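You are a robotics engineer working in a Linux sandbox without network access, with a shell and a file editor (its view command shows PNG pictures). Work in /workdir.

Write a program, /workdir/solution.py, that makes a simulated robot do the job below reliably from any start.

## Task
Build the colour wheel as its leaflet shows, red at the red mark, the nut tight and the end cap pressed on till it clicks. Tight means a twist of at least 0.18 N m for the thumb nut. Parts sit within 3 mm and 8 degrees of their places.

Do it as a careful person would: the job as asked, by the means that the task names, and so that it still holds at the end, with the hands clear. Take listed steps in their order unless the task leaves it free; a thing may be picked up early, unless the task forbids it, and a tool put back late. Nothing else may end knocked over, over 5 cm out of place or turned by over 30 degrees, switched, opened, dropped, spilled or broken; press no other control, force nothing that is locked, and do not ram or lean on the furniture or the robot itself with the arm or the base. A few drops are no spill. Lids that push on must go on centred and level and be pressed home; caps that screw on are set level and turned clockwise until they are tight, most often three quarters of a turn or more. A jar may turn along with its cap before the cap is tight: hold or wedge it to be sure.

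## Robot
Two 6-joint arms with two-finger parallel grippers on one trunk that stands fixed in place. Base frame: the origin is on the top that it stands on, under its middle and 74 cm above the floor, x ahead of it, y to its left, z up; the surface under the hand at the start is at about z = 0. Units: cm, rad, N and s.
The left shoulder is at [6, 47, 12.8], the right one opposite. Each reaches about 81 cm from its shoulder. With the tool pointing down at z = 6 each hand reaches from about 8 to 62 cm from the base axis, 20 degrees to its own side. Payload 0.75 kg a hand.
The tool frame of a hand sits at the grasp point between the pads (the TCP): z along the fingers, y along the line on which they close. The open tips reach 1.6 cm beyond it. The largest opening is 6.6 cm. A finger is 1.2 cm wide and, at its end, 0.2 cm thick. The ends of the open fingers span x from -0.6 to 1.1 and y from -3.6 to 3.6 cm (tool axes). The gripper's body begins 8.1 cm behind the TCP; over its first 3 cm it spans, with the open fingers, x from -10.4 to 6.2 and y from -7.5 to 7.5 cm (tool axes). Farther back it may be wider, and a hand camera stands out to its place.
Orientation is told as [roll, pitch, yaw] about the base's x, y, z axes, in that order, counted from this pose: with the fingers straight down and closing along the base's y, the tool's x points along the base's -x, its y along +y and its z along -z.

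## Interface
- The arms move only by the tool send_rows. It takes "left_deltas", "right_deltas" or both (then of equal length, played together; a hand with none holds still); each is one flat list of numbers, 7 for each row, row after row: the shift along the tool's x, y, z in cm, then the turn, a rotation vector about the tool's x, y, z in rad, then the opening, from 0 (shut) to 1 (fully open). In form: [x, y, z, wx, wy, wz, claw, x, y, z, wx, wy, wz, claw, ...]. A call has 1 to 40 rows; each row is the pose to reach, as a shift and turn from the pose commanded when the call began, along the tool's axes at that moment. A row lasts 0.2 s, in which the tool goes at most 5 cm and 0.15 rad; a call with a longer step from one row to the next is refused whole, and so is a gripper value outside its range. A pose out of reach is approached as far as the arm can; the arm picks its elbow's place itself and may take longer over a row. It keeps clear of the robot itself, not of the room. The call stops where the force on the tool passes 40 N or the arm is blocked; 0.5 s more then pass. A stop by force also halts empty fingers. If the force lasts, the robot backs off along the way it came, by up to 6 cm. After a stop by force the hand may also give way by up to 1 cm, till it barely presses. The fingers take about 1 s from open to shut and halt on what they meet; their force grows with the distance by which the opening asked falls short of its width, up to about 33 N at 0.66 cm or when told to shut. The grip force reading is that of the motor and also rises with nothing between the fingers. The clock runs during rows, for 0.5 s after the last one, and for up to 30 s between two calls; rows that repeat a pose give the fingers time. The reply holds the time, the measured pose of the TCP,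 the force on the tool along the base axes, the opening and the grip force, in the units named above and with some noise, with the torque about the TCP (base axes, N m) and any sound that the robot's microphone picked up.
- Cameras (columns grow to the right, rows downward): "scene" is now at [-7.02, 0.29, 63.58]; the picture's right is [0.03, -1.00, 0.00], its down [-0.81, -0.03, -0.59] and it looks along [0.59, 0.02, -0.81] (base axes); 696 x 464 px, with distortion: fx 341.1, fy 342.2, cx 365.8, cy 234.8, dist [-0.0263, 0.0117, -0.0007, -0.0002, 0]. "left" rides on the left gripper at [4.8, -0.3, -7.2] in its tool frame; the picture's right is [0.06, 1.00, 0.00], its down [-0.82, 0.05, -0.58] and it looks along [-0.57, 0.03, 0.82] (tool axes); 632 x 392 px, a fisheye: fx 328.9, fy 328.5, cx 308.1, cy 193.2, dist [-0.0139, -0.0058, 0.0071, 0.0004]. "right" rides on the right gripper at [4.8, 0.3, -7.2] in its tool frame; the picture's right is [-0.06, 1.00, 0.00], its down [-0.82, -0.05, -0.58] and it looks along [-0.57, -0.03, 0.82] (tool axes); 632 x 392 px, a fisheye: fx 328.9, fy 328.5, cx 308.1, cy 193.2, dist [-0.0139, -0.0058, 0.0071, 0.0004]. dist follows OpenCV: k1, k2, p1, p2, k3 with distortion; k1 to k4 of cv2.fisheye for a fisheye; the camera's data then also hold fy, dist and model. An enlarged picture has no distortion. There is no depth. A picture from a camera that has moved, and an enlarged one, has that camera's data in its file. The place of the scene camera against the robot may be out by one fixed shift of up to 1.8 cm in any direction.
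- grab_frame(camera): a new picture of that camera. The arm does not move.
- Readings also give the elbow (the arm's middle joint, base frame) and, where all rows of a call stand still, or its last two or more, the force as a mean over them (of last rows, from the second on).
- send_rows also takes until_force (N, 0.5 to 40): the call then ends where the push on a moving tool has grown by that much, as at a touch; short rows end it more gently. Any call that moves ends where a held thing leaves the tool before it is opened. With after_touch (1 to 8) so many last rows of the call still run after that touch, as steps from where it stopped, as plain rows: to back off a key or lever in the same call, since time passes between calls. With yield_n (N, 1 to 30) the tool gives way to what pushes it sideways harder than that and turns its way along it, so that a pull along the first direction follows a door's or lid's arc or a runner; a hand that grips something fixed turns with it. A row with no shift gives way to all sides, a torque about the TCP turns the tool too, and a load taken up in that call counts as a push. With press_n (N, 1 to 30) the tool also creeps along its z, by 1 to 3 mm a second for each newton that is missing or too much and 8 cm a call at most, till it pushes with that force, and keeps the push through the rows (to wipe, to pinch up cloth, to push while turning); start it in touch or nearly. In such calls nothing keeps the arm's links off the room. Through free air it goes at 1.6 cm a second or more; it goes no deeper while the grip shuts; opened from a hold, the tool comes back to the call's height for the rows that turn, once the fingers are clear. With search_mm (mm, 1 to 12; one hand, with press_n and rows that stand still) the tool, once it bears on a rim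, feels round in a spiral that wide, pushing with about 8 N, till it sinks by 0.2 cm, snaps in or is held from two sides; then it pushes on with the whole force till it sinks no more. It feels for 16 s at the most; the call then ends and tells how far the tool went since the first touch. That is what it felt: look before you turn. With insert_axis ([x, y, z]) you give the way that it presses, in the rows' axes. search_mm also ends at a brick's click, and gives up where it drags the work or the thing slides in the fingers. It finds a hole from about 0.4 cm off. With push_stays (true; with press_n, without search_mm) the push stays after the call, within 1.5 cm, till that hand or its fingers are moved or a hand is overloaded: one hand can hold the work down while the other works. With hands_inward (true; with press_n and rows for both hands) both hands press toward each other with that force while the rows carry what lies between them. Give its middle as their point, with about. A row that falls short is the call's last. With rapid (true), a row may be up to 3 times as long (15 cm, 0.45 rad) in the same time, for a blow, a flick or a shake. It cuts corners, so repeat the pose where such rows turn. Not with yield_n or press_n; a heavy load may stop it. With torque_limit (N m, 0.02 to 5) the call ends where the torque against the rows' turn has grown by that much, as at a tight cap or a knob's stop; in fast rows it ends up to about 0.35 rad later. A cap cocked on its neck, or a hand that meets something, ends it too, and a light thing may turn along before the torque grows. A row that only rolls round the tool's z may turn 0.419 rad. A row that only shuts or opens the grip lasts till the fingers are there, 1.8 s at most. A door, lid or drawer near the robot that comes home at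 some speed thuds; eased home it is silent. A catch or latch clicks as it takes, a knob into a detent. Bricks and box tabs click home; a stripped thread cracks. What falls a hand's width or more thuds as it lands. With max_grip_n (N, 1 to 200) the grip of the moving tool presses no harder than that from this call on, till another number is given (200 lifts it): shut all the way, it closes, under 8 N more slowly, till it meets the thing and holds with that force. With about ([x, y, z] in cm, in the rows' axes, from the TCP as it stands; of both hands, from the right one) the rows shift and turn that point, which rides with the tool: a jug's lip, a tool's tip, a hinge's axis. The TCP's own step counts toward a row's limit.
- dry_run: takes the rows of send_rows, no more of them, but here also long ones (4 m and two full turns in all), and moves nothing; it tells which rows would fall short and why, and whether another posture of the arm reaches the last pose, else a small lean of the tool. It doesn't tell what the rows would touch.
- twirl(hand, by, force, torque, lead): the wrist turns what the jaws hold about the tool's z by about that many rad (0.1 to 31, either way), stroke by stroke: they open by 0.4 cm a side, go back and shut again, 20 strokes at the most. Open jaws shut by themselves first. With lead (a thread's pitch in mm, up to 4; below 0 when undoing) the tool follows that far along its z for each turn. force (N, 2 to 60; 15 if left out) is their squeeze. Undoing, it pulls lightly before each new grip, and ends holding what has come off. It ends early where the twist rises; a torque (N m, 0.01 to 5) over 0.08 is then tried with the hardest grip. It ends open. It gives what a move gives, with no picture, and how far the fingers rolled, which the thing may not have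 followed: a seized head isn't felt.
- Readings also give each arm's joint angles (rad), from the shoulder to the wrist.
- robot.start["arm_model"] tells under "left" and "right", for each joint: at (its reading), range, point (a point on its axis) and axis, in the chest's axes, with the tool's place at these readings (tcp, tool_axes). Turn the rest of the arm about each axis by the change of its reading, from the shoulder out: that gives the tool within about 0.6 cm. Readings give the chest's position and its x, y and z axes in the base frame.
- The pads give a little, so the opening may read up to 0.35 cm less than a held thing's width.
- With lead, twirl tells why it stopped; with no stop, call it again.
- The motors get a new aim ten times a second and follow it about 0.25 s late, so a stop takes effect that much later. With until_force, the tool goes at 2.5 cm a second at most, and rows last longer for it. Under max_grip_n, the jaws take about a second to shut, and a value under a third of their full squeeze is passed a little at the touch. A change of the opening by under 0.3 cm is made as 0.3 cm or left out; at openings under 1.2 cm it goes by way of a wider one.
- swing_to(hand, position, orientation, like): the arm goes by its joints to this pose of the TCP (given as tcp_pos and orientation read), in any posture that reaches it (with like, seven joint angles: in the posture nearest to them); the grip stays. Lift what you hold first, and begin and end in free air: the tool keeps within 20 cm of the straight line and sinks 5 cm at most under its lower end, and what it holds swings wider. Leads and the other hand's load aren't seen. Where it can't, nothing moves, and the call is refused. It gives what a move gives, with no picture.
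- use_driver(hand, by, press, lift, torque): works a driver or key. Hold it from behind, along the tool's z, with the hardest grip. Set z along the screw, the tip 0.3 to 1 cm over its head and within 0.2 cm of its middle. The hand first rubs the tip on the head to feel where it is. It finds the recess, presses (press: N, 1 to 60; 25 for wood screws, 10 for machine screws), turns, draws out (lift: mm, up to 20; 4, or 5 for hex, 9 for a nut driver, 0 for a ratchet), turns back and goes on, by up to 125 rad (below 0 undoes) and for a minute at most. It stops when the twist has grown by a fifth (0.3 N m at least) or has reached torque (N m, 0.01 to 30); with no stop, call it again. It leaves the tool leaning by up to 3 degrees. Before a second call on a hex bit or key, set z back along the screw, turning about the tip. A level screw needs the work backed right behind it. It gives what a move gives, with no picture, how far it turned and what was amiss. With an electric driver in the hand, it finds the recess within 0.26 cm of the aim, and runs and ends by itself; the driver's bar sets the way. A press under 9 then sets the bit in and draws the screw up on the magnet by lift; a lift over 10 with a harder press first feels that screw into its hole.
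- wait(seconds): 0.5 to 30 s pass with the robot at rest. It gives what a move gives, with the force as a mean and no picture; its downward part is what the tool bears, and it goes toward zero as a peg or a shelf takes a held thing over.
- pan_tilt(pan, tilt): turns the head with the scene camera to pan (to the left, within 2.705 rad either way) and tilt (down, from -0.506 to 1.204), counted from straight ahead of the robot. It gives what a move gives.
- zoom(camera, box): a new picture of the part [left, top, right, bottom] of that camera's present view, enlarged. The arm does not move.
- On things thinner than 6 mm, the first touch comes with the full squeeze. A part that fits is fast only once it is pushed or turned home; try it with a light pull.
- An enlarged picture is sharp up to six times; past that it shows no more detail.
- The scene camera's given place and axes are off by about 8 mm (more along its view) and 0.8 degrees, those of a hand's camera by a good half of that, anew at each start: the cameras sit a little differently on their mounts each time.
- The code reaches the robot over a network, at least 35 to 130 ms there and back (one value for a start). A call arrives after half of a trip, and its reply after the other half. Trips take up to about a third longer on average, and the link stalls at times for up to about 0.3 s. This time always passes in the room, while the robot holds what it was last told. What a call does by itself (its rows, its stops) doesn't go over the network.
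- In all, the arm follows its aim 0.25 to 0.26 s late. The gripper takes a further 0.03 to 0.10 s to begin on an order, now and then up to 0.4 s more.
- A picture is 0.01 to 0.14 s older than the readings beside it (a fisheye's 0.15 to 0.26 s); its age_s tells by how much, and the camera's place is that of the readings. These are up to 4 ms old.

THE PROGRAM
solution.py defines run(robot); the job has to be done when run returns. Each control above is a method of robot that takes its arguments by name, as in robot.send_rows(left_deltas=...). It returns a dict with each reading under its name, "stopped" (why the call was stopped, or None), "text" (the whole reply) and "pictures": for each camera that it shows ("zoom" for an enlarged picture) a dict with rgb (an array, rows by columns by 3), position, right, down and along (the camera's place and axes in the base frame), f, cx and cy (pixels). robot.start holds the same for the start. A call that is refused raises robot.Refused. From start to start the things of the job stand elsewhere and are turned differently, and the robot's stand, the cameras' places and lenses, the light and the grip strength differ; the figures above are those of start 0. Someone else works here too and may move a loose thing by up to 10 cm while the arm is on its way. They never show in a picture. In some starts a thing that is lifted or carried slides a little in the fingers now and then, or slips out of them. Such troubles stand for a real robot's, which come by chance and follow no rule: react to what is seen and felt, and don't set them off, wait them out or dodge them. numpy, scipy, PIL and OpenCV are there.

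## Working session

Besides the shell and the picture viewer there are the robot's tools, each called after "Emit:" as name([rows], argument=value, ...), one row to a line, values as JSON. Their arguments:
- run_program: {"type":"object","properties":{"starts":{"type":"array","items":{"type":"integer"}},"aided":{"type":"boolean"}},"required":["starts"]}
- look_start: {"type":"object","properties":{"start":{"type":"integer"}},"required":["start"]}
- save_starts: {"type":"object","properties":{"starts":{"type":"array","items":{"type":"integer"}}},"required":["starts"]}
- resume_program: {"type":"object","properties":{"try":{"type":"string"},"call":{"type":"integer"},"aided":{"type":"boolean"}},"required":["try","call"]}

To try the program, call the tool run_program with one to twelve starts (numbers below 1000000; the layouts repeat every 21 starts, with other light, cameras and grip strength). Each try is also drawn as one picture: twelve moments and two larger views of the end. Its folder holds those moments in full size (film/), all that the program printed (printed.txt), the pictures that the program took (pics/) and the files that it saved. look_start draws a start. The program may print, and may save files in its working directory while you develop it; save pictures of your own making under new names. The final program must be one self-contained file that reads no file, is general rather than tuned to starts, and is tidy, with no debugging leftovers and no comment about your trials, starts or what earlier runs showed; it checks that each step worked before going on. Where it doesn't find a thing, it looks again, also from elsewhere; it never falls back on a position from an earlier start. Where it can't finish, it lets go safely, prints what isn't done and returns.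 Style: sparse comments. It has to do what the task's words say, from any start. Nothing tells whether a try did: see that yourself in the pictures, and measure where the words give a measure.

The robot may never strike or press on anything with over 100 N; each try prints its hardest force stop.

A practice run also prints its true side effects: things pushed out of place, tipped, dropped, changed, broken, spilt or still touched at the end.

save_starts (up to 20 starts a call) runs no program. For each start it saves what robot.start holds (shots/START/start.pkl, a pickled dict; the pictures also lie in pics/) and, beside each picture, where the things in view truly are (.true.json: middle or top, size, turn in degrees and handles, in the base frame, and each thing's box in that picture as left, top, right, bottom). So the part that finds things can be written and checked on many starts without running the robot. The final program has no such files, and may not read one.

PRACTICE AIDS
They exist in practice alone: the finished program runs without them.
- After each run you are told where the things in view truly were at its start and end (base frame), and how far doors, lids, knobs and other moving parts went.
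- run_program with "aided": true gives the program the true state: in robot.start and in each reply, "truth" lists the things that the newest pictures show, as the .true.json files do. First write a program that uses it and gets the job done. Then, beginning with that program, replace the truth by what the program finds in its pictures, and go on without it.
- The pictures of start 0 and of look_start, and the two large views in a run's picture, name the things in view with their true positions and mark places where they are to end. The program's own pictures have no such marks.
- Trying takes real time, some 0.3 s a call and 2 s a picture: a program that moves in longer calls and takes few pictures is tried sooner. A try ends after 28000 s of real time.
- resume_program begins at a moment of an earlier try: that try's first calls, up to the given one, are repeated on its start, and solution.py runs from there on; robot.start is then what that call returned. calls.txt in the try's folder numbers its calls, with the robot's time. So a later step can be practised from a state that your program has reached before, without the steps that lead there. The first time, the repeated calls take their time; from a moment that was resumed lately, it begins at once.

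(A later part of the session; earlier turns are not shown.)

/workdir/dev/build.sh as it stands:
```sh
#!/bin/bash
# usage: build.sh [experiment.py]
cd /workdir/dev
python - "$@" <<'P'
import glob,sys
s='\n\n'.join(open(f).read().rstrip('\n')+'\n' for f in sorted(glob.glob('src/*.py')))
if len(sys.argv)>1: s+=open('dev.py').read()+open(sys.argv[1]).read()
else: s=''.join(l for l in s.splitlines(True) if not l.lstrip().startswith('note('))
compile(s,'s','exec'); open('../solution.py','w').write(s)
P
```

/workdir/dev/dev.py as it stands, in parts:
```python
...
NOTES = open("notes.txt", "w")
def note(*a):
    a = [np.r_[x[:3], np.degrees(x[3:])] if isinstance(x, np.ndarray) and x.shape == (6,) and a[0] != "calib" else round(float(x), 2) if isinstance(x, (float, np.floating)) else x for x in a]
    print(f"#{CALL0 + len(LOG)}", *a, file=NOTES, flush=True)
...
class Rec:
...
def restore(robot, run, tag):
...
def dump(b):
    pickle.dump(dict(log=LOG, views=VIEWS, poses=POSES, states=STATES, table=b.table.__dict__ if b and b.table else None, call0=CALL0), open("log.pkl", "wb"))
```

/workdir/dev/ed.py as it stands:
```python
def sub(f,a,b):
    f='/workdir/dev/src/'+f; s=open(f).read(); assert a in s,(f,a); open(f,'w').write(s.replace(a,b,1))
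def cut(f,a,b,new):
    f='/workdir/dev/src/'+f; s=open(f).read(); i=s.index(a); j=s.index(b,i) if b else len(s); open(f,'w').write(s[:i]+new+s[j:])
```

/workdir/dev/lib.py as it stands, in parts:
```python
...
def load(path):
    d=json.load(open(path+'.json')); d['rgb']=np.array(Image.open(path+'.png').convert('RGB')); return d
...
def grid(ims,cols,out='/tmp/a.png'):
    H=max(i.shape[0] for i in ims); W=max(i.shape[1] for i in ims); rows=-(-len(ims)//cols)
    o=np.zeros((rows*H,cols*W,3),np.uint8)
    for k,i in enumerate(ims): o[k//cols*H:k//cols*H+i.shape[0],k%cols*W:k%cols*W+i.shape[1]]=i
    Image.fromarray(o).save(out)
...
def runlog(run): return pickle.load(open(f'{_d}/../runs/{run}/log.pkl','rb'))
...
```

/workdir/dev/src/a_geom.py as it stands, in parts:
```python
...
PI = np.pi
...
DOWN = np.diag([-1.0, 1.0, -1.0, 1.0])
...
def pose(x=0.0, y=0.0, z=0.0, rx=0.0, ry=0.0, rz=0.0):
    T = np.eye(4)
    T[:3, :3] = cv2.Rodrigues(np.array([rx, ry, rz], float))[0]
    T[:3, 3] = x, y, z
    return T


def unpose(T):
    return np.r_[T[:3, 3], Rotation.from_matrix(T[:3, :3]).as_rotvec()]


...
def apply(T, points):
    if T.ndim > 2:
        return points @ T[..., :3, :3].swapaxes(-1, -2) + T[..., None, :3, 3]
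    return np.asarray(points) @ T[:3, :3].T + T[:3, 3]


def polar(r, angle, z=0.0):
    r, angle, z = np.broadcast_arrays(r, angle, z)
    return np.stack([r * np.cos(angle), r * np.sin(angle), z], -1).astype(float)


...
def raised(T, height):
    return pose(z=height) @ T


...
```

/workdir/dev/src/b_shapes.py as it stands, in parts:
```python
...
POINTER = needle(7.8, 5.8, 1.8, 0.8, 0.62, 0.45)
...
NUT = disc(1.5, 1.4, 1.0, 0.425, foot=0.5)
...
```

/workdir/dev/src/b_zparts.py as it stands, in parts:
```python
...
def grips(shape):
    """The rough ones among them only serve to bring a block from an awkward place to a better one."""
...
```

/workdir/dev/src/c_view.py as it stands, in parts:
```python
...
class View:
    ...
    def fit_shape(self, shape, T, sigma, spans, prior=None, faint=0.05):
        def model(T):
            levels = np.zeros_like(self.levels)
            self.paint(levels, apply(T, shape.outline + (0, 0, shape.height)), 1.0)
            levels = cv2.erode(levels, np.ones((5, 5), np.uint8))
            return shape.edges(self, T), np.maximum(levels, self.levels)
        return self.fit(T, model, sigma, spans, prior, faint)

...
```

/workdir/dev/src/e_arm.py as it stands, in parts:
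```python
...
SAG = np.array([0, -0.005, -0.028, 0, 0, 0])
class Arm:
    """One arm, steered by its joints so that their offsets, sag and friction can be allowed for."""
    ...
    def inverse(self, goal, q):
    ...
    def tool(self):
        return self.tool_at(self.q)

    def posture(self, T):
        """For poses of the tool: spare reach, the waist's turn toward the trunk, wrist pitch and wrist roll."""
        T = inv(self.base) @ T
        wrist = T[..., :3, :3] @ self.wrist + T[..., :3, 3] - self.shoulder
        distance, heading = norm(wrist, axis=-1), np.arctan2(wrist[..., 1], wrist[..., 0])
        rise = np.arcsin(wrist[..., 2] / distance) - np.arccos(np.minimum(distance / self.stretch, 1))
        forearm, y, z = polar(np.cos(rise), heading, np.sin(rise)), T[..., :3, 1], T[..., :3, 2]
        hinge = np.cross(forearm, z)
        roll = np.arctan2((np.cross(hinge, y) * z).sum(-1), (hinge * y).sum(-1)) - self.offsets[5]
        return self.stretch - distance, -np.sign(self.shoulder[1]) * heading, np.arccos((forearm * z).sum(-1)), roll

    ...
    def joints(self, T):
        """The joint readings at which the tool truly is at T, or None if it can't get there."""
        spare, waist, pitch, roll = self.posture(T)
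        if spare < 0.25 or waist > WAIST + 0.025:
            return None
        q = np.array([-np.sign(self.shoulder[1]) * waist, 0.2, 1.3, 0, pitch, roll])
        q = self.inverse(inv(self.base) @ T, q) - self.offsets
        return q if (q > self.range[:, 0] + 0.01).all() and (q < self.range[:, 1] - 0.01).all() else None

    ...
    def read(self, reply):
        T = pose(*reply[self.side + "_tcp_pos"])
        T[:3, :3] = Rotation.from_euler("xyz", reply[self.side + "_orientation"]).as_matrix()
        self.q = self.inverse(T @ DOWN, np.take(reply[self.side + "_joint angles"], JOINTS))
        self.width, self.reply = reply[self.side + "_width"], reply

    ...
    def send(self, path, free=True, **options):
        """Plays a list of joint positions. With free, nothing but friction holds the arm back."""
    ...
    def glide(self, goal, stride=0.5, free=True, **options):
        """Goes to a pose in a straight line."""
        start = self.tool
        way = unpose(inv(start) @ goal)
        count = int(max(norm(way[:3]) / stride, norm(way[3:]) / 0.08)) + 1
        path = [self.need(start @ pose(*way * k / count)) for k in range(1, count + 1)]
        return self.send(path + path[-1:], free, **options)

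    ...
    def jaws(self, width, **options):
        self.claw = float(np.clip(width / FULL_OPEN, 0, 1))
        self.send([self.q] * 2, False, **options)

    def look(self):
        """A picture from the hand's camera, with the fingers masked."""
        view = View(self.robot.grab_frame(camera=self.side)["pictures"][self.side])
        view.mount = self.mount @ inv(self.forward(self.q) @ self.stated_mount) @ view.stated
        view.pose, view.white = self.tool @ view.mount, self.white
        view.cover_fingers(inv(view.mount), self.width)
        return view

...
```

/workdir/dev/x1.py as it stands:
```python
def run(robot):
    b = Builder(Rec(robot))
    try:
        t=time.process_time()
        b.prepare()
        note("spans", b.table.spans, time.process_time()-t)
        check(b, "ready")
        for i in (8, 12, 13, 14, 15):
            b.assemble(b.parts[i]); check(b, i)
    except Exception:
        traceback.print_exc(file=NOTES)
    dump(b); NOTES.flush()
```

```bash
cd /workdir && ls runs | tail -5; ls runs/010* ; cat runs/010*/printed.txt | tail -20; cat runs/010*/notes.txt; tail -8 runs/010*/calls.txt | cut -c1-300
```

```text
006_start0
007_start0
008_start0
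009_start19
010_start0
calls.txt
film
film.png
log.pkl
notes.txt
pics
printed.txt
solution.py
#17 calib right [1.54 1.63 0.75 0.75 0.79 0.76] [32.51  0.24  3.    0.    0.   -0.  ] [-0.    0.02 -0.34 -0.34  0.13 -0.03] [ 0.6   0.17 -0.55 -0.    0.   -0.  ] 3
Traceback (most recent call last):
  File "solution.py", line 1281, in run
    b.prepare()
    ~~~~~~~~~^^
  File "solution.py", line 1197, in prepare
    self.calibrate(arm)
    ~~~~~~~~~~~~~~^^^^^
  File "solution.py", line 883, in calibrate
    arm.swing(goal)
    ~~~~~~~~~^^^^^^
  File "solution.py", line 744, in swing
    path = self.route(goals)
  File "solution.py", line 731, in route
    for q in map(self.need, goals):
             ~~~^^^^^^^^^^^^^^^^^^
  File "solution.py", line 690, in need
    raise Trouble(f"the {self.side} hand can't reach its goal")
<run_path>.Trouble: the left hand can't reach its goal
13 30.4 s grab_frame
14 33.2 s send_rows
15 33.3 s grab_frame
16 36.7 s send_rows
17 36.7 s grab_frame
18 42.1 s send_rows
19 46.3 s send_rows
20 46.4 s grab_frame
```

```bash
cd /workdir/dev && export OMP_NUM_THREADS=1 OPENBLAS_NUM_THREADS=1 && cat > t1.py <<'E'
from lib import *
for N in (0,1,5):
  st=pickle.load(open(f'../shots/{N}/start.pkl','rb'))
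  r=types.SimpleNamespace(start=st)
  for side in ('right','left'):
    arm=Arm(r,side)
    if N==0: print(arm.range)
    arm.base=inv(pose(32.5,0.3 if N==0 else -4.7,2.7))
    x,y,_=apply(arm.base,arm.shoulder)
    for side, distance, height, turn, lean, roll in ((0, 11, 15, 0, 0, 0), (-0.7, 9, 12, -1.3, 0.1, 0.2),
                                                         (0.7, 9, 12, 1.3, 0.1, -0.2), (0, 7, 12, 0, 0.25, 0),
                                                         (0, 19, 7, 0, 0.05, 0), (0, 12, 11, 0, -0.25, 0)):
            toward = pose(rz=np.arctan2(y, x))
            goal = toward @ pose(*polar(distance, side, height), rz=turn + PI) @ pose(rx=roll, ry=-lean) @ DOWN
            n=0
            while arm.posture(goal)[0] < 1:
                goal[:3, 3] += 0.5 * toward[:3, 0]; n+=1
            print(arm.side,n,np.array(arm.posture(goal)),arm.joints(goal))
E
python t1.py
```

```text
[[-3.054  3.054]
 [-1.815  1.222]
 [ 0.035  3.107]
 [-3.054  3.054]
 [-1.833  2.199]
 [-3.054  3.054]]
right 0 [10.723  1.06   1.489 -0.   ] [ 1.06   0.255  1.404 -0.     1.483 -0.001]
right 0 [12.123  1.214  1.175  1.477] [ 1.213  0.282  1.483 -0.081  1.167  1.476]
right 0 [12.123  0.907  1.175 -1.477] [ 0.906  0.281  1.483  0.081  1.167 -1.478]
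right 0 [13.27   1.06   1.112 -0.   ] [ 1.06   0.242  1.545 -0.     1.105 -0.001]
right 0 [22.446  1.06   1.089 -0.   ] [ 1.06   0.039  1.976 -0.     1.077 -0.001]
right 0 [ 9.265  1.06   1.666 -0.   ] [ 1.06   0.415  1.317  0.     1.661 -0.001]
[[-3.054  3.054]
 [-1.815  1.222]
 [ 0.035  3.107]
 [-3.054  3.054]
 [-1.833  2.199]
 [-3.054  3.054]]
left 0 [11.155  1.054  1.482  0.   ] [ 1.055  0.238  1.429 -0.     1.476 -0.001]
left 0 [12.567  0.899  1.167  1.479] None
left 0 [12.571  1.209  1.167 -1.479] [ 1.21   0.265  1.507 -0.082  1.16   1.479]
left 0 [13.713  1.054  1.105  0.   ] [ 1.055  0.226  1.568 -0.     1.098 -0.001]
left 0 [22.891  1.054  1.085  0.   ] [ 1.055  0.024  1.994 -0.     1.074 -0.001]
left 0 [9.724 1.054 1.656 0.   ] [ 1.055  0.397  1.345 -0.     1.651 -0.001]
right 0 [14.403  1.012  1.435  0.   ] [ 1.012  0.111  1.604 -0.     1.428 -0.001]
right 0 [15.898  1.182  1.12   1.5  ] [ 1.181  0.144  1.679 -0.087  1.111  1.5  ]
right 0 [15.906  0.842  1.12  -1.5  ] [ 0.842  0.144  1.679  0.087  1.111 -1.501]
right 0 [17.07   1.012  1.061  0.   ] [ 1.012  0.105  1.735 -0.     1.053 -0.001]
right 0 [26.252  1.012  1.065  0.   ] [ 1.012 -0.092  2.133 -0.     1.052 -0.001]
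right 0 [13.186  1.012  1.589  0.   ] [ 1.012  0.269  1.541 -0.     1.583 -0.001]
left 0 [7.334 1.097 1.559 0.   ] [ 1.097  0.397  1.191  0.     1.555 -0.001]
left 0 [8.66  0.956 1.243 1.458] None
left 0 [ 8.67   1.238  1.242 -1.458] [ 1.238  0.415  1.279 -0.076  1.237  1.457]
left 0 [9.782 1.097 1.176 0.   ] [ 1.097  0.373  1.349  0.     1.17  -0.001]
left 0 [18.937  1.097  1.124  0.   ] [ 1.097  0.156  1.822  0.     1.115 -0.001]
left 0 [5.685 1.097 1.762 0.   ] [ 1.097  0.565  1.07  -0.     1.758 -0.001]
right 0 [14.396  1.011  1.436 -0.   ] [ 1.011  0.11   1.604 -0.     1.428 -0.001]
right 0 [15.898  1.181  1.12   1.5  ] [ 1.181  0.144  1.678 -0.087  1.111  1.499]
right 0 [15.89   0.841  1.12  -1.5  ] [ 0.841  0.144  1.679  0.087  1.111 -1.501]
right 0 [17.064  1.011  1.062 -0.   ] [ 1.011  0.105  1.735  0.     1.053 -0.001]
right 0 [26.246  1.011  1.065 -0.   ] [ 1.011 -0.092  2.133 -0.     1.052 -0.001]
right 0 [13.182  1.011  1.59  -0.   ] [ 1.011  0.269  1.541 -0.     1.583 -0.001]
left 0 [ 7.302  1.097  1.56  -0.   ] [ 1.097  0.398  1.188 -0.     1.556 -0.001]
left 0 [8.635 0.956 1.244 1.458] None
left 0 [ 8.627  1.238  1.244 -1.458] [ 1.238  0.416  1.277 -0.076  1.238  1.457]
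left 0 [ 9.75   1.097  1.177 -0.   ] [ 1.097  0.374  1.347 -0.     1.171 -0.001]
left 0 [18.906  1.097  1.125 -0.   ] [ 1.097  0.157  1.82  -0.     1.115 -0.001]
left 0 [ 5.654  1.097  1.763 -0.   ] [ 1.097  0.566  1.067 -0.     1.759 -0.001]
```

```bash
cd /workdir/dev && export OMP_NUM_THREADS=1 OPENBLAS_NUM_THREADS=1 && python - <<'E'
from ed import *
sub('e_arm.py','''        roll = np.arctan2((np.cross(hinge, y) * z).sum(-1), (hinge * y).sum(-1)) - self.offsets[5]
        return self.stretch - distance, -np.sign(self.shoulder[1]) * heading, np.arccos((forearm * z).sum(-1)), roll''','''        roll, mirror = np.arctan2((np.cross(hinge, y) * z).sum(-1), (hinge * y).sum(-1)), -np.sign(self.shoulder[1])
        return self.stretch - distance, mirror * heading, np.arccos((forearm * z).sum(-1)), mirror * roll - self.offsets[5]''')
sub('e_arm.py','''        q = np.array([-np.sign(self.shoulder[1]) * waist, 0.2, 1.3, 0, pitch, roll])
        q = self.inverse(inv(self.base) @ T, q) - self.offsets''','''        q = self.inverse(inv(self.base) @ T, np.array([waist, 0.2, 1.3, 0, pitch, roll])) - self.offsets''')
E
python t1.py | tail -14; ./build.sh x1.py
```

```text
left 0 [18.937  1.097  1.124 -0.   ] [ 1.097  0.156  1.822  0.     1.115 -0.001]
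left 0 [ 5.685  1.097  1.762 -0.   ] [ 1.097  0.565  1.07  -0.     1.758 -0.001]
right 0 [14.396  1.011  1.436 -0.   ] [ 1.011  0.11   1.604 -0.     1.428 -0.001]
right 0 [15.898  1.181  1.12   1.5  ] [ 1.181  0.144  1.678 -0.087  1.111  1.499]
right 0 [15.89   0.841  1.12  -1.5  ] [ 0.841  0.144  1.679  0.087  1.111 -1.501]
right 0 [17.064  1.011  1.062 -0.   ] [ 1.011  0.105  1.735  0.     1.053 -0.001]
right 0 [26.246  1.011  1.065 -0.   ] [ 1.011 -0.092  2.133 -0.     1.052 -0.001]
right 0 [13.182  1.011  1.59  -0.   ] [ 1.011  0.269  1.541 -0.     1.583 -0.001]
left 0 [7.302 1.097 1.56  0.   ] [ 1.097  0.398  1.188 -0.     1.556 -0.001]
left 0 [ 8.635  0.956  1.244 -1.458] [ 0.957  0.416  1.277  0.076  1.238 -1.458]
left 0 [8.627 1.238 1.244 1.458] [ 1.238  0.416  1.277 -0.076  1.238  1.457]
left 0 [9.75  1.097 1.177 0.   ] [ 1.097  0.374  1.347 -0.     1.171 -0.001]
left 0 [18.906  1.097  1.125  0.   ] [ 1.097  0.157  1.82  -0.     1.115 -0.001]
left 0 [5.654 1.097 1.763 0.   ] [ 1.097  0.566  1.067 -0.     1.759 -0.001]
```

Emit:
run_program(starts=[0])

```text
start 0: the program ran to its end; ended at 320 s after 184 calls; force stops 0; side effects: cw nut is still touched; picture: runs/011_start0/film.png
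truly, at the start (base frame, cm): red colour block middle [21.7, -15.4, 1.7], turned -22.0 degrees; orange colour block middle [34.1, -38.0, 1.7], turned -107.0 degrees; yellow colour block middle [14.7, 8.2, 0.8], turned -122.0 degrees; green colour block middle [36.3, 23.0, 1.7], turned -90.0 degrees; teal colour block middle [33.5, -23.7, 1.7], turned -82.0 degrees; blue colour block middle [17.9, 36.0, 1.2], turned -56.0 degrees; purple colour block middle [21.0, -32.5, 1.7], turned 53.0 degrees; pink colour block middle [48.9, 34.6, 1.7], turned -9.0 degrees; white shade block middle [41.9, 22.3, 2.3], turned -96.0 degrees; grey shade block middle [43.4, -39.1, 2.3], turned 50.0 degrees; black shade block middle [35.2, 41.2, 2.3], turned 90.0 degrees; brown shade block middle [41.1, -17.3, 2.3], turned -84.0 degrees; wooden hub middle [48.7, 14.8, 2.8], turned -90.0 degrees; pointer middle [49.0, 2.5, 1.3], turned 96.0 degrees; steel collar middle [46.8, -12.3, 1.3], turned -180.0 degrees; thumb nut middle [49.7, -20.2, 1.6], turned -90.0 degrees
truly, at the end (base frame, cm): red colour block middle [21.7, -15.4, 1.7], turned -22.0 degrees; orange colour block middle [34.1, -38.0, 1.7], turned -107.0 degrees; yellow colour block middle [14.7, 8.2, 0.8], turned -122.0 degrees; green colour block middle [36.3, 23.0, 1.7], turned -90.0 degrees; teal colour block middle [33.5, -23.7, 1.7], turned -82.0 degrees; blue colour block middle [17.9, 36.0, 1.2], turned -56.0 degrees; purple colour block middle [21.0, -32.5, 1.7], turned 53.0 degrees; pink colour block middle [48.9, 34.6, 1.7], turned -9.0 degrees; white shade block middle [35.3, 0.8, 4.1], turned -91.0 degrees; grey shade block middle [43.4, -39.1, 2.3], turned 50.0 degrees; black shade block middle [35.2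, 41.2, 2.3], turned 90.0 degrees; brown shade block middle [41.1, -17.3, 2.3], turned -84.0 degrees; wooden hub middle [31.8, 0.9, 4.6], turned 15.0 degrees; pointer middle [31.9, 0.9, 6.9], turned -180.0 degrees; steel collar middle [31.9, 0.8, 7.7], turned 75.0 degrees; thumb nut middle [32.1, 0.8, 11.6], turned 164.0 degrees
```

```bash
cd /workdir && cat runs/011*/notes.txt | cut -c1-220
```

```text
#17 calib right [0.6  0.5  0.47 2.31 1.03 0.77] [32.49  0.02  2.93  0.    0.   -0.  ] [ 0.   -0.05 -0.17 -0.57  0.24  0.18] [ 0.63  0.18 -0.56 -0.01  0.   -0.  ] 3
#30 calib left [0.38 0.48 0.74 0.85 0.48 0.85] [32.91  0.53  2.78 -0.    0.    0.01] [-0.    0.25 -0.06 -1.59 -1.19 -0.51] [-0.02  0.43  0.38  0.   -0.01 -0.  ] 3
#37 spans [(np.float64(21.0), np.float64(54.0)), (np.float64(-42.0), np.float64(42.0))] 50.86
#37 CHECKPOINT ready
#38 TEXT every row is in reach
#38 plan white block 3.14 left [0.3 0.  3.3 0.  0.  0. ] [  9.99  22.01  -1.8    0.26  -0.26 -96.11] [  3.76   0.     0.     0.     0.   -90.  ] True
#39 TEXT every row is in reach
#41 hover white block 0.96 [ 10.08  22.    -1.87   0.34   0.08 -96.15]
#43 close [ 10.08  22.    -1.87   0.28   0.18 -96.15] 0.97 0.99
#44   miss [-0.14 -0.13 -0.09] [ 0.15 -0.21  0.15]
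#45   miss [ 0.17 -0.    0.05] [-0.76  0.32  0.55]
#48 at grip [ 0.1   0.12  0.   -0.02 -0.1  -0.08]
#49 width 3.14 33.1
#51 TEXT every row is in reach
#53 hold [-0.03  0.02 -0.01 -0.02  0.04 -1.19] 0.9 105
#53 wheel [-0.05 -0.01 -0.07 -0.04 -0.1   0.08] 0.94 150
#54   miss [-0.34  0.01  0.01] [ 0.09 -0.07  0.43]
#55   miss [ 0.27 -0.2  -0.02] [-0.25 -0.13  0.12]
#56   miss [ 0.04 -0.05  0.03] [ 0.26  0.04 -0.01]
#56 over [-0.05  0.26  3.07  0.26 -0.03 -0.01]
#57 between [ 0.08  0.3   1.97 -0.13 -0.26 -0.16] [0.0, 1.3, 2.1]
#58   miss [-0.12  0.    0.03] [ 0.09 -0.25 -0.28]
#59   miss [ 0.13 -0.05  0.02] [-0.37 -0.51  0.25]
#60   miss [-0.03  0.05  0.01] [ 0.26 -0.06  0.16]
#60 aimed [0.05 0.03 1.79 0.26 0.07 0.16] [8.7, -14.8, 0.8]
#61 in [-0.07 -0.07  0.23 -0.26 -0.15 -0.44] [4.7, -6.2, 2.5]
#62 down [-0.07 -0.04 -0.01  0.08 -0.04 -0.39] [-4.9, 9.4, 3.4]
#64 CHECKPOINT 8
#65 TEXT every row is in reach
#65 plan hub 3.49 left [0.3 0.  4.4 0.  0.  0. ] [ 16.46  14.49  -1.77  -0.19   0.08 -88.56] [ 0.  0.  0.  0.  0. 15.] True
#66 TEXT every row is in reach
#68 hover hub 0.93 [16.51 14.52 -1.89  0.09 -0.04 -0.04]
#70 close [ 16.51  14.52  -1.89   0.11   0.08 -88.88] 0.87 0.97
#71   miss [-0.17 -0.17 -0.19] [ 0.16  0.04 -0.15]
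#72   miss [ 0.37 -0.12  0.04] [-1.5   0.07  0.21]
#75 at grip [-0.04 -0.05 -0.05  0.36  0.05  0.09]
#76 width 3.23 33.3
#78 TEXT every row is in reach
#80 hold [-0.02  0.07 -0.04 -0.02  0.21 -0.04] 0.97 86
#80 wheel [-0.28  0.5  -0.08  0.01  0.01 -0.1 ] 0.98 171
#81   miss [-0.07 -0.05 -0.03] [0.01 0.17 0.02]
#82   miss [-0.03 -0.09 -0.01] [0.12 0.06 0.02]
#83   miss [0.04 0.04 0.01] [-0.28 -0.11 -0.09]
#83 aimed [-0.05 -0.03  8.64 -0.28  0.11 -0.09] [3.7, -5.5, 0.6]
#84 in [-0.09  0.19  8.21 -0.28  0.11  0.04] [7.4, -10.2, 5.9]
#86 hold [ 0.04  0.02  0.02  0.17 -0.03  0.01] 0.94 82
#86 wheel [-0.23  0.51 -0.08  0.04  0.07 -0.22] 0.97 180
#87   miss [-0.07  0.1   0.29] [ 0.08 -0.38  0.04]
#88   miss [-0.05 -0.03 -0.05] [0.08 0.08 0.04]
#88 aimed [ 0.05  0.02  8.7   0.08 -0.08  0.04] [7.0, -11.2, 2.8]
#89 in [-0.08 -0.1   8.19 -0.6  -0.14 -0.12] [7.0, -11.7, 4.0]
#91 hold [-0.02  0.01  0.01 -0.12  0.01  0.14] 0.95 84
#91 wheel [-0.24  0.5  -0.02  0.04  0.11 -0.21] 0.97 176
#92   miss [-0.02  0.15  0.13] [-0.39  0.17  0.02]
#93   miss [ 0.04 -0.21  0.32] [0.53 0.28 0.  ]
#94   miss [ 0.15 -0.08 -0.02] [ 0.13 -0.12 -0.09]
#95   miss [-0.26  0.21 -0.15] [-0.78  0.28 -0.08]
#96   miss [ 0.01 -0.33  0.29] [ 0.82 -0.13 -0.1 ]
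#97   miss [-0.04  0.32 -0.28] [-1.13 -0.   -0.19]
#98 aimed [ 0.    0.11  8.64  0.41 -0.16  0.2 ] [-6.3, 12.5, -4.0]
#99 in [ 0.05 -0.18  8.16 -0.22 -0.17  0.12] [6.0, -10.9, 5.0]
#101 slide [ 0.13 -0.23  8.16 -2.84 -0.82 -0.26] [2.0, -1.9, 19.3]
#102 slide [0.02 0.08 0.28 1.95 0.31 0.03] [1.2, -3.0, 6.1]
#103 slide [-0.06  0.18 -0.37  0.46  0.42  0.09] [8.6, -14.1, -0.8]
#104 down [-0.    0.15 -0.09  0.35  0.02 -0.02] [1.5, -2.7, -2.7]
#106 CHECKPOINT 12
#107 TEXT every row is in reach
#107 plan pointer 7.9 left [ -0.22   0.     1.96   0.   -20.05   0.  ] [ 16.95   2.22  -1.97   0.28   0.16 -83.28] [ 0.   0.   3.8  0.   0.  -0. ] True
#108 TEXT every row is in reach
#110 hover pointer 0.92 [16.76  2.14 -1.96  0.72 -0.65 96.3 ]
#112 close [ 16.75   2.16  -1.98   0.51   0.57 -83.65] 0.95 0.92
#113   miss [ 0.09 -0.08 -0.02] [ 0.12 -0.43 -0.41]
#115 at grip [ 0.02 -0.05  0.07 -0.06 -0.04 -0.18]
#116 width 1.74 33.3
#118 TEXT every row is in reach
#120 hold [ 0.12  0.04 -0.03 -0.25 -0.04  0.  ] 0.91 77
#120 wheel [-0.23  0.6  -0.03  0.01  0.03 -0.04] 0.92 155
#121   miss [-0.02  0.13 -0.08] [-0.45  0.37 -0.13]
#122   miss [ 0.09 -0.16  0.21] [ 0.42 -0.04 -0.25]
#123   miss [-0.02 -0.02 -0.04] [ 0.31 -0.32  0.27]
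#123 aimed [0.02 0.02 8.69 0.19 0.31 0.36] [-4.8, 10.7, -2.1]
#124 in [-0.04  0.01  7.29 -0.01 -0.23 -0.44] [1.6, -3.3, 3.4]
#125 slide [-0.03  0.02  6.18 -0.18 -0.15 -0.49] [3.0, -6.0, 4.3]
#126 slide [-0.04  0.02  5.28  0.18 -0.08  0.07] [-1.3, 0.3, 1.2]
#127 slide [-0.03 -0.01  4.1   0.17 -0.17  0.01] [1.1, -2.9, 2.8]
#128 down [ 0.02 -0.03  3.68  0.06  0.24  0.2 ] [-0.5, -1.8, 6.9]
#130 CHECKPOINT 13
#131 TEXT every row is in reach
#133 TEXT every row is in reach
#133 plan collar 3.37 right [0.3  0.   1.78 0.   0.   0.  ] [ 14.58 -12.6   -1.79   0.04   0.12  90.08] [ -0.    0.    4.6  -0.    0.  -15. ] True
#134 TEXT every row is in reach
#136 hover collar 0.81 [ 14.62 -12.53  -1.72   0.15   0.02   0.17]
#138 close [ 14.62 -12.6   -1.85   0.01   0.03  90.08] 0.93 0.64
#139   miss [-0.18  0.06 -0.05] [ 0.15 -0.44  0.31]
#140   miss [ 0.22  0.22 -0.02] [ 1.18 -0.84 -0.21]
#144 at grip [-0.23 -0.02 -0.01 -0.16 -0.37  0.06]
#145 width 2.09 33.1
#147 TEXT every row is in reach
#149 hold [ 0.12  0.04  0.11  0.03  0.48 -0.  ] 0.9 57
#149 wheel [-0.36  0.55  0.01 -0.03 -0.03 -0.3 ] 0.96 200
#150   miss [-0.07 -0.13 -0.28] [0.22 0.06 0.22]
#151   miss [0.06 0.05 0.22] [-0.24  0.01 -0.29]
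#152   miss [ 0.08  0.12 -0.02] [-0.24  0.01 -0.29]
#153   miss [-0.27 -0.41 -0.61] [1.48 0.57 0.11]
#154   miss [ 0.18 -0.07 -0.02] [-0.07 -0.34  0.05]
#155   miss [-0.03 -0.05  0.35] [-0.24  0.3   0.11]
#156 aimed [-0.09  0.05  9.19 -0.12 -0.06  0.09] [-2.5, -4.0, -4.3]
#157 in [-0.07 -0.02  7.23 -0.13  0.05  0.02] [6.8, 13.2, 2.6]
#158 slide [-0.05 -0.03  6.36 -0.13 -0.01  0.15] [6.8, 13.9, 1.6]
#159 slide [-0.06 -0.02  5.46  0.05 -0.01  0.06] [4.2, 9.9, 7.1]
#160 slide [-0.03 -0.03  4.96  0.1   0.22 -0.05] [-3.3, -4.8, 0.6]
#161 down [-0.03  0.01  4.67 -0.13  0.34 -0.05] [1.5, 2.2, 6.0]
#163 CHECKPOINT 14
#164 TEXT every row is in reach
#164 plan thumb nut 3.3 right [0.3 0.  2.  0.  0.  0. ] [ 17.49 -20.49  -1.79  -0.04  -0.04  90.15] [  0.    0.    5.4  -0.   -0.  -15. ] True
#165 TEXT every row is in reach
#167 hover thumb nut 0.82 [ 17.49 -20.47  -1.69  -0.15   0.01   0.68]
#169 close [ 17.49 -20.47  -1.75  -0.33   0.31  90.15] 0.9 0.86
#170   miss [-0.06  0.16 -0.05] [-0.08  0.14  0.17]
#171   miss [0.05 0.03 0.14] [ 0.15  0.49 -0.28]
#173 at grip [ 0.05  0.02 -0.01 -0.04  0.08 -0.42]
#174 width 2.88 33.1
#176 TEXT every row is in reach
#178 hold [0.05 0.04 0.05 0.07 0.51 0.  ] 0.89 58
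#178 wheel [-0.33  0.56  0.06 -0.03 -0.04 -0.29] 0.95 187
#179   miss [-0.16 -0.1  -0.  ] [ 0.14  0.02 -0.1 ]
#180   miss [ 0.06  0.17 -0.27] [-0.61 -0.33 -0.11]
#181   miss [-0.2  -0.21  0.24] [ 0.48  0.07 -0.1 ]
#182   miss [-0.03  0.16  0.08] [-0.44  0.02  0.01]
#183   miss [ 0.05 -0.02  0.07] [ 0.02 -0.38  0.02]
#183 aimed [-0.05  0.01  8.58  0.02  0.39  0.02] [4.1, 6.7, -0.7]
#184 in [ 0.19  0.04  8.26  0.83 -0.47  0.04] [8.7, 12.7, 4.9]
#184 CHECKPOINT 15
```

View /workdir/runs/011_start0/film.png

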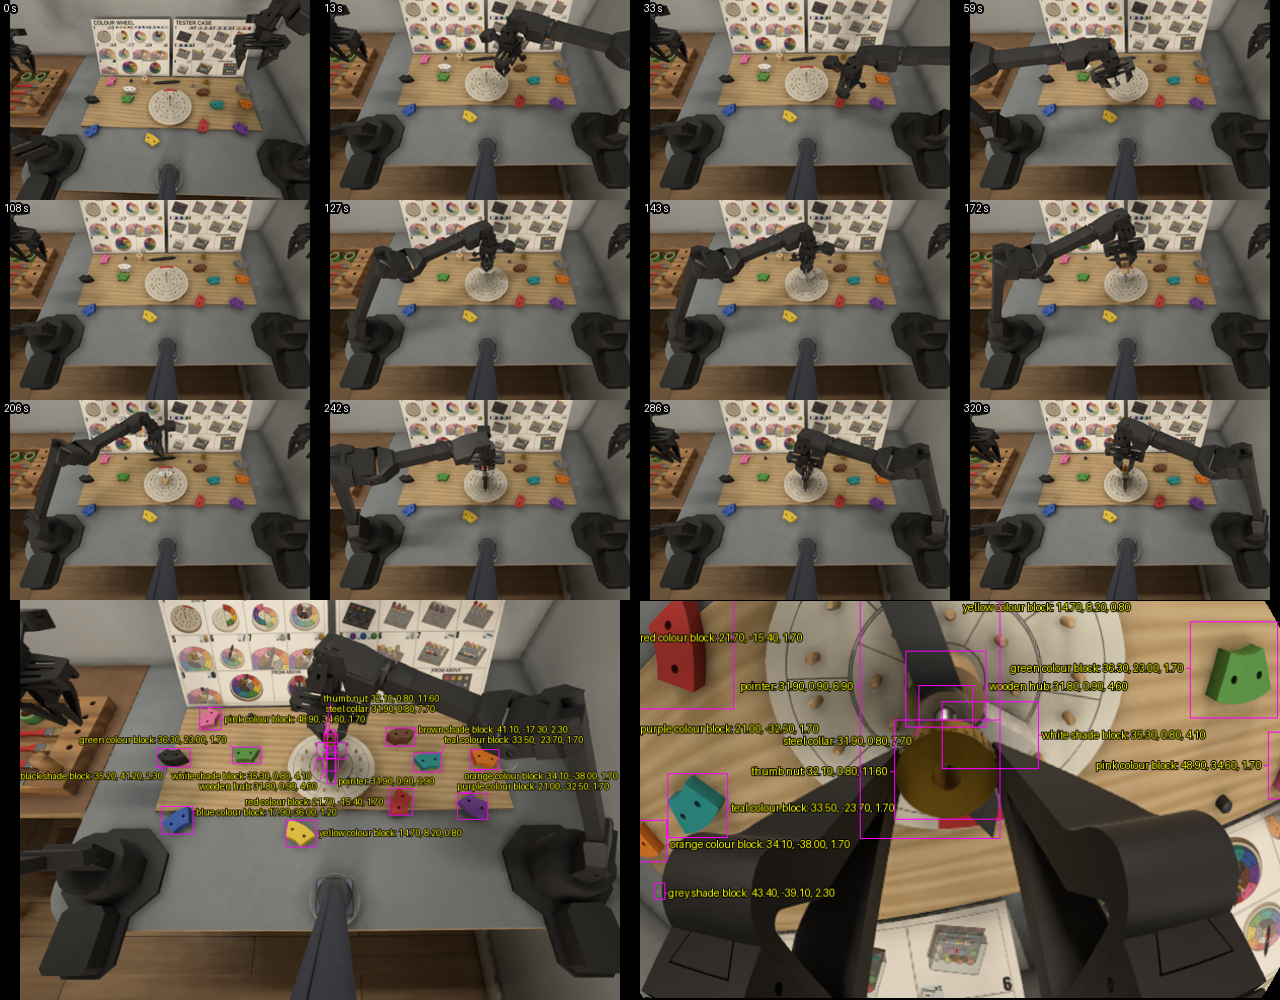

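```bash
cd /workdir/dev && cat > x2.py <<'E'
def run(robot):
    b = restore(Rec(robot), "011_start0", 15)
    try:
        arm = b.active; part = b.parts[15]
        hold = inv(grips(NUT)[0].tool) @ pose(0.05, 0.04, 0.05)
        def off(): return unpose(inv(b.wheel) @ arm.tool @ hold)
        def F(): return arm.reply[arm.side + "_ft_force"], arm.reply[arm.side + "_wrist_torque"], arm.width
        note("start", off(), F(), arm.q)
        axis = [float(x) for x in -arm.tool[2, :3]]
        arm.send([arm.q] * 2, False, press_n=6, search_mm=4, insert_axis=axis)
        note("search", off(), F())
        arm.look()
        for k in range(4):
            arm.read(b.robot.twirl(hand=arm.side, by=12, force=15, lead=1.25, torque=0.25))
            note("twirl", off(), F(), arm.q)
            arm.look()
    except Exception:
        traceback.print_exc(file=NOTES)
    dump(b); NOTES.flush()
E
./build.sh x2.py
```

```text
(no output)
```

Emit:
resume_program(try="011_start0", call=184)

```text
start 0: the program ran to its end; ended at 519 s after 10 calls; force stops 0; side effects: none; picture: runs/012_start0/film.png
truly, at the start (base frame, cm): red colour block middle [21.7, -15.4, 1.7], turned -22.0 degrees; orange colour block middle [34.1, -38.0, 1.7], turned -107.0 degrees; yellow colour block middle [14.7, 8.2, 0.8], turned -122.0 degrees; green colour block middle [36.3, 23.0, 1.7], turned -90.0 degrees; teal colour block middle [33.5, -23.7, 1.7], turned -82.0 degrees; blue colour block middle [17.9, 36.0, 1.2], turned -56.0 degrees; purple colour block middle [21.0, -32.5, 1.7], turned 53.0 degrees; pink colour block middle [48.9, 34.6, 1.7], turned -9.0 degrees; white shade block middle [41.9, 22.3, 2.3], turned -96.0 degrees; grey shade block middle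 [43.4, -39.1, 2.3], turned 50.0 degrees; black shade block middle [35.2, 41.2, 2.3], turned 90.0 degrees; brown shade block middle [41.1, -17.3, 2.3], turned -84.0 degrees; wooden hub middle [48.7, 14.8, 2.8], turned -90.0 degrees; pointer middle [49.0, 2.5, 1.3], turned 96.0 degrees; steel collar middle [46.8, -12.3, 1.3], turned -180.0 degrees; thumb nut middle [49.7, -20.2, 1.6], turned -90.0 degrees
truly, at the end (base frame, cm): red colour block middle [21.7, -15.4, 1.7], turned -22.0 degrees; orange colour block middle [34.1, -38.0, 1.7], turned -107.0 degrees; yellow colour block middle [14.7, 8.2, 0.8], turned -122.0 degrees; green colour block middle [36.3, 23.0, 1.7], turned -90.0 degrees; teal colour block middle [33.5, -23.7, 1.7], turned -82.0 degrees; blue colour block middle [17.9, 36.0, 1.2], turned -56.0 degrees; purple colour block middle [21.0, -32.5, 1.7], turned 53.0 degrees; pink colour block middle [48.9, 34.6, 1.7], turned -9.0 degrees; white shade block middle [35.3, 0.8, 4.1], turned -91.0 degrees; grey shade block middle [43.4, -39.1, 2.3], turned 50.0 degrees; black shade block middle [35.2, 41.2, 2.3], turned 90.0 degrees; brown shade block middle [41.1, -17.3, 2.3], turned -84.0 degrees; wooden hub middle [31.8, 0.9, 4.6], turned 15.0 degrees; pointer middle [31.9, 0.8, 6.9], turned -179.0 degrees; steel collar middle [31.8, 0.8, 7.7], turned 74.0 degrees; thumb nut middle [31.9, 0.8, 9.5], turned 82.0 degrees
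```

```bash
cd /workdir && cat runs/012*/notes.txt | cut -c1-320; cat runs/012*/calls.txt | tail -12; ls runs/012*/pics
```

```text
#184 start [  0.14   0.     8.28   0.67  -0.99 -14.55] ([8.7, 12.7, 4.9], [-0.1, 0.09, 0.04], 2.88) [ 1.07  0.71  0.81 -0.01 91.74 75.78]
#185 STOP stopped in row 2 (right hand): it sank and bears again, or is held from two sides; the commanded pose is now the measured one
#185 TEXT the right tool went since the first touch: [-0.17, 0.09, -2.11]
#185 TEXT stopped in row 2 (right hand): it sank and bears again, or is held from two sides; the commanded pose is now the measured one
#185 search [ -0.02   0.12   6.15   1.04  -1.33 -14.44] ([-5.0, -6.2, -4.0], [0.06, -0.11, 0.0], 2.9)
#187 TEXT fingers rolled: 1.1
#187 TEXT strokes: 4
#187 twirl [   0.36    0.36    5.37    1.9     0.77 -113.88] ([0.3, 3.0, 0.9], [0.01, -0.02, -0.01], 6.57) [  1.07   0.7    0.92   0.43  85.02 175.22]
#189 STOP the arm has no room for the strokes
#189 TEXT fingers rolled: 0.052
#189 TEXT strokes: 3
#189 TEXT stopped: the arm has no room for the strokes
#189 twirl [   0.13    0.4     4.89    1.31    0.88 -104.59] ([5.4, 9.1, 1.1], [-0.09, 0.14, 0.01], 2.46) [  1.07   0.71   0.93   0.87  84.71 165.92]
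#191 STOP the arm has no room for the strokes
#191 TEXT fingers rolled: 0.227
#191 TEXT strokes: 3
#191 TEXT stopped: the arm has no room for the strokes
#191 twirl [   0.03    0.33    4.73    1.06    1.38 -103.49] ([-1.2, -3.0, 0.3], [0.18, 0.07, 0.07], 2.62) [  1.06   0.7    0.94   1.38  84.24 164.62]
#193 TEXT fingers rolled: 0.052
#193 TEXT strokes: 3
#193 twirl [  -0.      0.42    4.49    0.9     1.77 -103.07] ([0.3, 0.8, 1.8], [-0.08, 0.03, -0.01], 6.57) [  1.06   0.71   0.95   1.75  83.93 164.09]
183 317.4 s send_rows
184 319.6 s send_rows
185 328.4 s send_rows
186 328.5 s grab_frame
187 389.5 s twirl
188 389.5 s grab_frame
189 417.5 s twirl
190 417.6 s grab_frame
191 450.9 s twirl
192 450.9 s grab_frame
193 518.4 s twirl
194 518.5 s grab_frame
217_right.json
217_right.png
220_right.json
220_right.png
223_right.json
223_right.png
226_right.json
226_right.png
229_right.json
229_right.png
```

```bash
cd /workdir/dev && python - <<'E'
from lib import *
ims=[np.array(Image.open(f).convert('RGB')) for f in sorted(glob.glob('../runs/012_start0/pics/*.png'))][:4]
grid(ims,2)
d=runlog('012_start0')
for l in d['log']:
    if l[0]=='twirl': print(l[2]['text']); print({k:v for k,v in l[2].items() if not k.startswith(('left','right','chest','head','text'))}); break
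E
```

```text
t: 389.5
left_tcp_pos: [27.51, 46.9, 24.73]
left_orientation: [-0.03, -0.005, 0.009]
left_ft_force: [-0.3, 0.2, -0.4]
left_mean force: [0.08, -0.18, 0.09]
left_wrist_torque: [-0.02, -0.04, 0.03]
left_width: 2.63
left_grip_force: 0.0
left_joint angles: [-0.024, -0.478, 0.0, 1.963, 0.031, 1.649, -0.014]
left_elbow: [-2.51, 46.8, 42.22]
right_tcp_pos: [32.2, 0.79, 10.16]
right_orientation: [-0.005, 0.03, -1.993]
right_ft_force: [0.3, 3.0, 0.9]
right_mean force: [0.04, 1.11, 0.71]
right_wrist_torque: [0.01, -0.02, -0.01]
right_width: 6.57
right_grip_force: 0.0
right_joint angles: [1.066, 0.705, 0.0, 0.92, 0.007, 1.487, 3.058]
right_elbow: [17.56, -26.04, 31.79]
chest position: [-0.01, -0.0, 12.79]
chest axes: [[1.0, 0.0, 0.0], [0.0, 1.0, 0.0], [0.0, 0.0, 1.0]]
head pan, tilt: [0.0, 1.079]
fingers rolled: 1.1
strokes: 4
{'stopped': None, 't': 389.5, 'fingers rolled': 1.1, 'strokes': 4}
```

View /tmp/a.png

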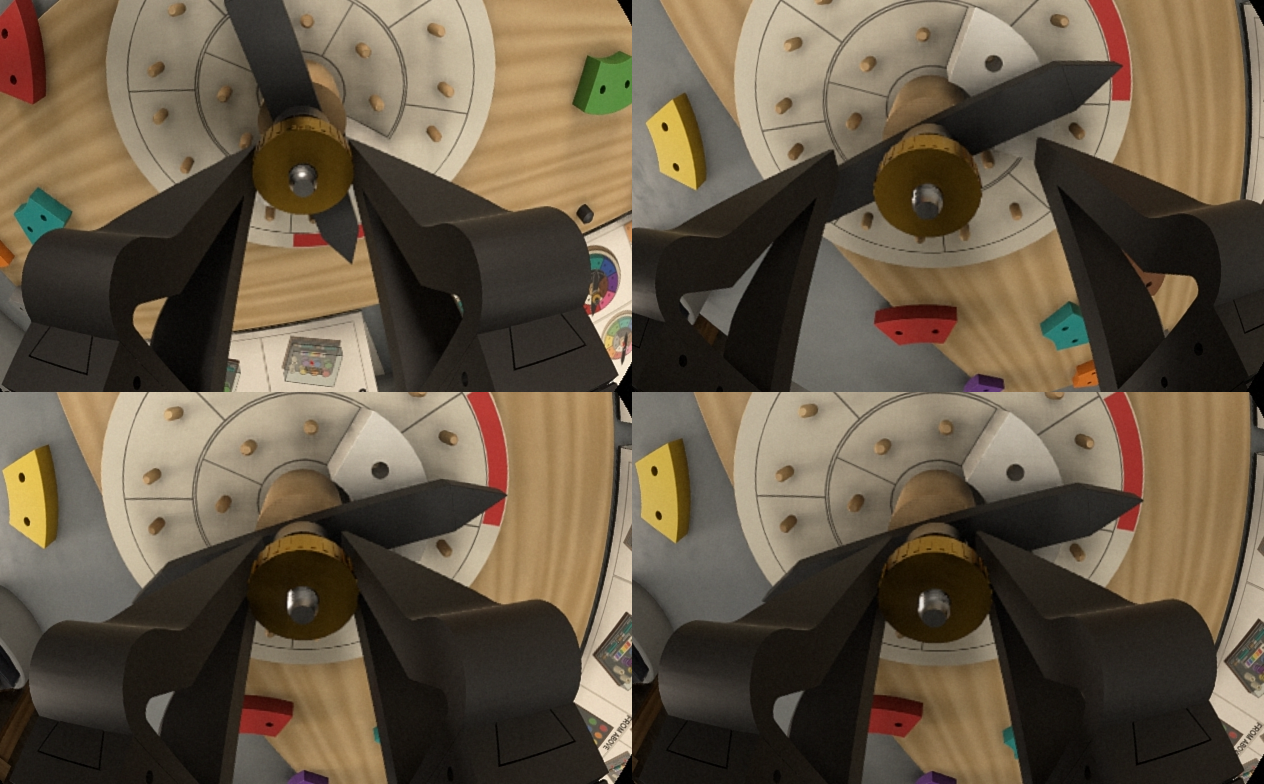

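```bash
cd /workdir/dev && cat > x2.py <<'E'
def run(robot):
    b = restore(Rec(robot), "011_start0", 15)
    try:
        arm = b.active; part = b.parts[15]
        hold = inv(grips(NUT)[0].tool) @ pose(0.05, 0.04, 0.05)
        def off(): return unpose(inv(b.wheel) @ arm.tool @ hold)
        def F(): return arm.reply[arm.side + "_ft_force"], arm.reply[arm.side + "_wrist_torque"], arm.width
        note("axis", apply(inv(arm.tool_at_zero), arm.points[5]), arm.axes[5] @ arm.tool_at_zero[:3, :3])
        axis = [float(x) for x in -arm.tool[2, :3]]
        arm.send([arm.q] * 2, False, press_n=6, search_mm=4, insert_axis=axis)
        note("search", off(), F())
        z = off()[2]
        arm.jaws(4.0)
        note("open", off(), F())
        arm.slack = -SAG * 0
        def nut():
            view = arm.look()
            T, share, _ = view.fit_shape(NUT, inv(view.pose) @ b.wheel @ pose(z=z), (0.2, 0.2, 0.3, 0.02, 0.02, 0.02), (12, 6, 3, 2))
            note("nut", unpose(inv(b.wheel) @ view.pose @ T), share)
            T, share, _ = view.fit_shape(POINTER, inv(view.pose) @ b.wheel @ pose(z=3.8), (0.1, 0.1, 0.1, 0.02, 0.02, 0.1), (12, 6, 3, 2))
            note("pointer", unpose(inv(b.wheel) @ view.pose @ T), share)
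        nut()
        arm.send([arm.q] * 3, False)
        note("still", off(), F())
        q = arm.q.copy()
        arm.glide(raised(arm.tool, 1.0), free=False)
        note("up 1", off(), F())
        arm.glide(raised(arm.tool, 1.0), free=False)
        note("up 1", off(), F())
    except Exception:
        traceback.print_exc(file=NOTES)
    dump(b); NOTES.flush()
E
./build.sh x2.py
```

```text
(no output)
```

Emit:
resume_program(try="011_start0", call=184)

```text
start 0: the program ran to its end; ended at 334 s after 6 calls; force stops 0; side effects: none; picture: runs/013_start0/film.png
truly, at the start (base frame, cm): red colour block middle [21.7, -15.4, 1.7], turned -22.0 degrees; orange colour block middle [34.1, -38.0, 1.7], turned -107.0 degrees; yellow colour block middle [14.7, 8.2, 0.8], turned -122.0 degrees; green colour block middle [36.3, 23.0, 1.7], turned -90.0 degrees; teal colour block middle [33.5, -23.7, 1.7], turned -82.0 degrees; blue colour block middle [17.9, 36.0, 1.2], turned -56.0 degrees; purple colour block middle [21.0, -32.5, 1.7], turned 53.0 degrees; pink colour block middle [48.9, 34.6, 1.7], turned -9.0 degrees; white shade block middle [41.9, 22.3, 2.3], turned -96.0 degrees; grey shade block middle [43.4, -39.1, 2.3], turned 50.0 degrees; black shade block middle [35.2, 41.2, 2.3], turned 90.0 degrees; brown shade block middle [41.1, -17.3, 2.3], turned -84.0 degrees; wooden hub middle [48.7, 14.8, 2.8], turned -90.0 degrees; pointer middle [49.0, 2.5, 1.3], turned 96.0 degrees; steel collar middle [46.8, -12.3, 1.3], turned -180.0 degrees; thumb nut middle [49.7, -20.2, 1.6], turned -90.0 degrees
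truly, at the end (base frame, cm): red colour block middle [21.7, -15.4, 1.7], turned -22.0 degrees; orange colour block middle [34.1, -38.0, 1.7], turned -107.0 degrees; yellow colour block middle [14.7, 8.2, 0.8], turned -122.0 degrees; green colour block middle [36.3, 23.0, 1.7], turned -90.0 degrees; teal colour block middle [33.5, -23.7, 1.7], turned -82.0 degrees; blue colour block middle [17.9, 36.0, 1.2], turned -56.0 degrees; purple colour block middle [21.0, -32.5, 1.7], turned 53.0 degrees; pink colour block middle [48.9, 34.6, 1.7], turned -9.0 degrees; white shade block middle [35.3, 0.9, 4.1], turned -91.0 degrees; black shade block middle [35.2, 41.2, 2.3], turned 90.0 degrees; brown shade block middle [41.1, -17.3, 2.3], turned -84.0 degrees; wooden hub middle [31.9, 0.9, 4.6], turned 15.0 degrees; pointer middle [31.9, 0.9, 6.9], turned -180.0 degrees; steel collar middle [31.9, 0.9, 7.7], turned 75.0 degrees; thumb nut middle [31.9, 0.9, 9.5], turned 164.0 degrees; end cap middle [49.7, 23.3, 1.7], turned -90.0 degrees
```

```bash
cd /workdir && cat runs/013*/notes.txt | cut -c1-320
```

```text
#184 axis [ 0.01  0.   -9.49] [0. 0. 1.]
#185 STOP stopped in row 2 (right hand): it sank and bears again, or is held from two sides; the commanded pose is now the measured one
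#185 TEXT the right tool went since the first touch: [-0.17, 0.09, -2.11]
#185 TEXT stopped in row 2 (right hand): it sank and bears again, or is held from two sides; the commanded pose is now the measured one
#185 search [ -0.02   0.12   6.15   1.04  -1.33 -14.44] ([-5.0, -6.2, -4.0], [0.06, -0.11, 0.0], 2.9)
#186 open [  0.01   0.18   6.09   1.21  -1.35 -14.43] ([3.6, 7.6, 2.0], [-0.06, 0.13, 0.02], 4.0)
#187 nut [-0.    0.08  6.16  0.4   0.51  0.01] 0.87
#187 pointer [ 0.01  0.07  3.69 -0.54  0.2   0.44] 0.68
#188 still [  0.     0.17   6.07   1.21  -1.35 -14.43] ([4.6, 6.8, 0.9], [-0.06, 0.1, 0.02], 4.0)
#189 up 1 [ -0.     0.16   7.61   1.21  -1.35 -14.52] ([-3.9, -6.6, -3.1], [0.06, -0.04, -0.04], 4.0)
#190 up 1 [ -0.02   0.12   8.48   0.82  -1.24 -14.49] ([-7.7, -12.4, -3.9], [0.06, -0.08, -0.03], 4.0)
```

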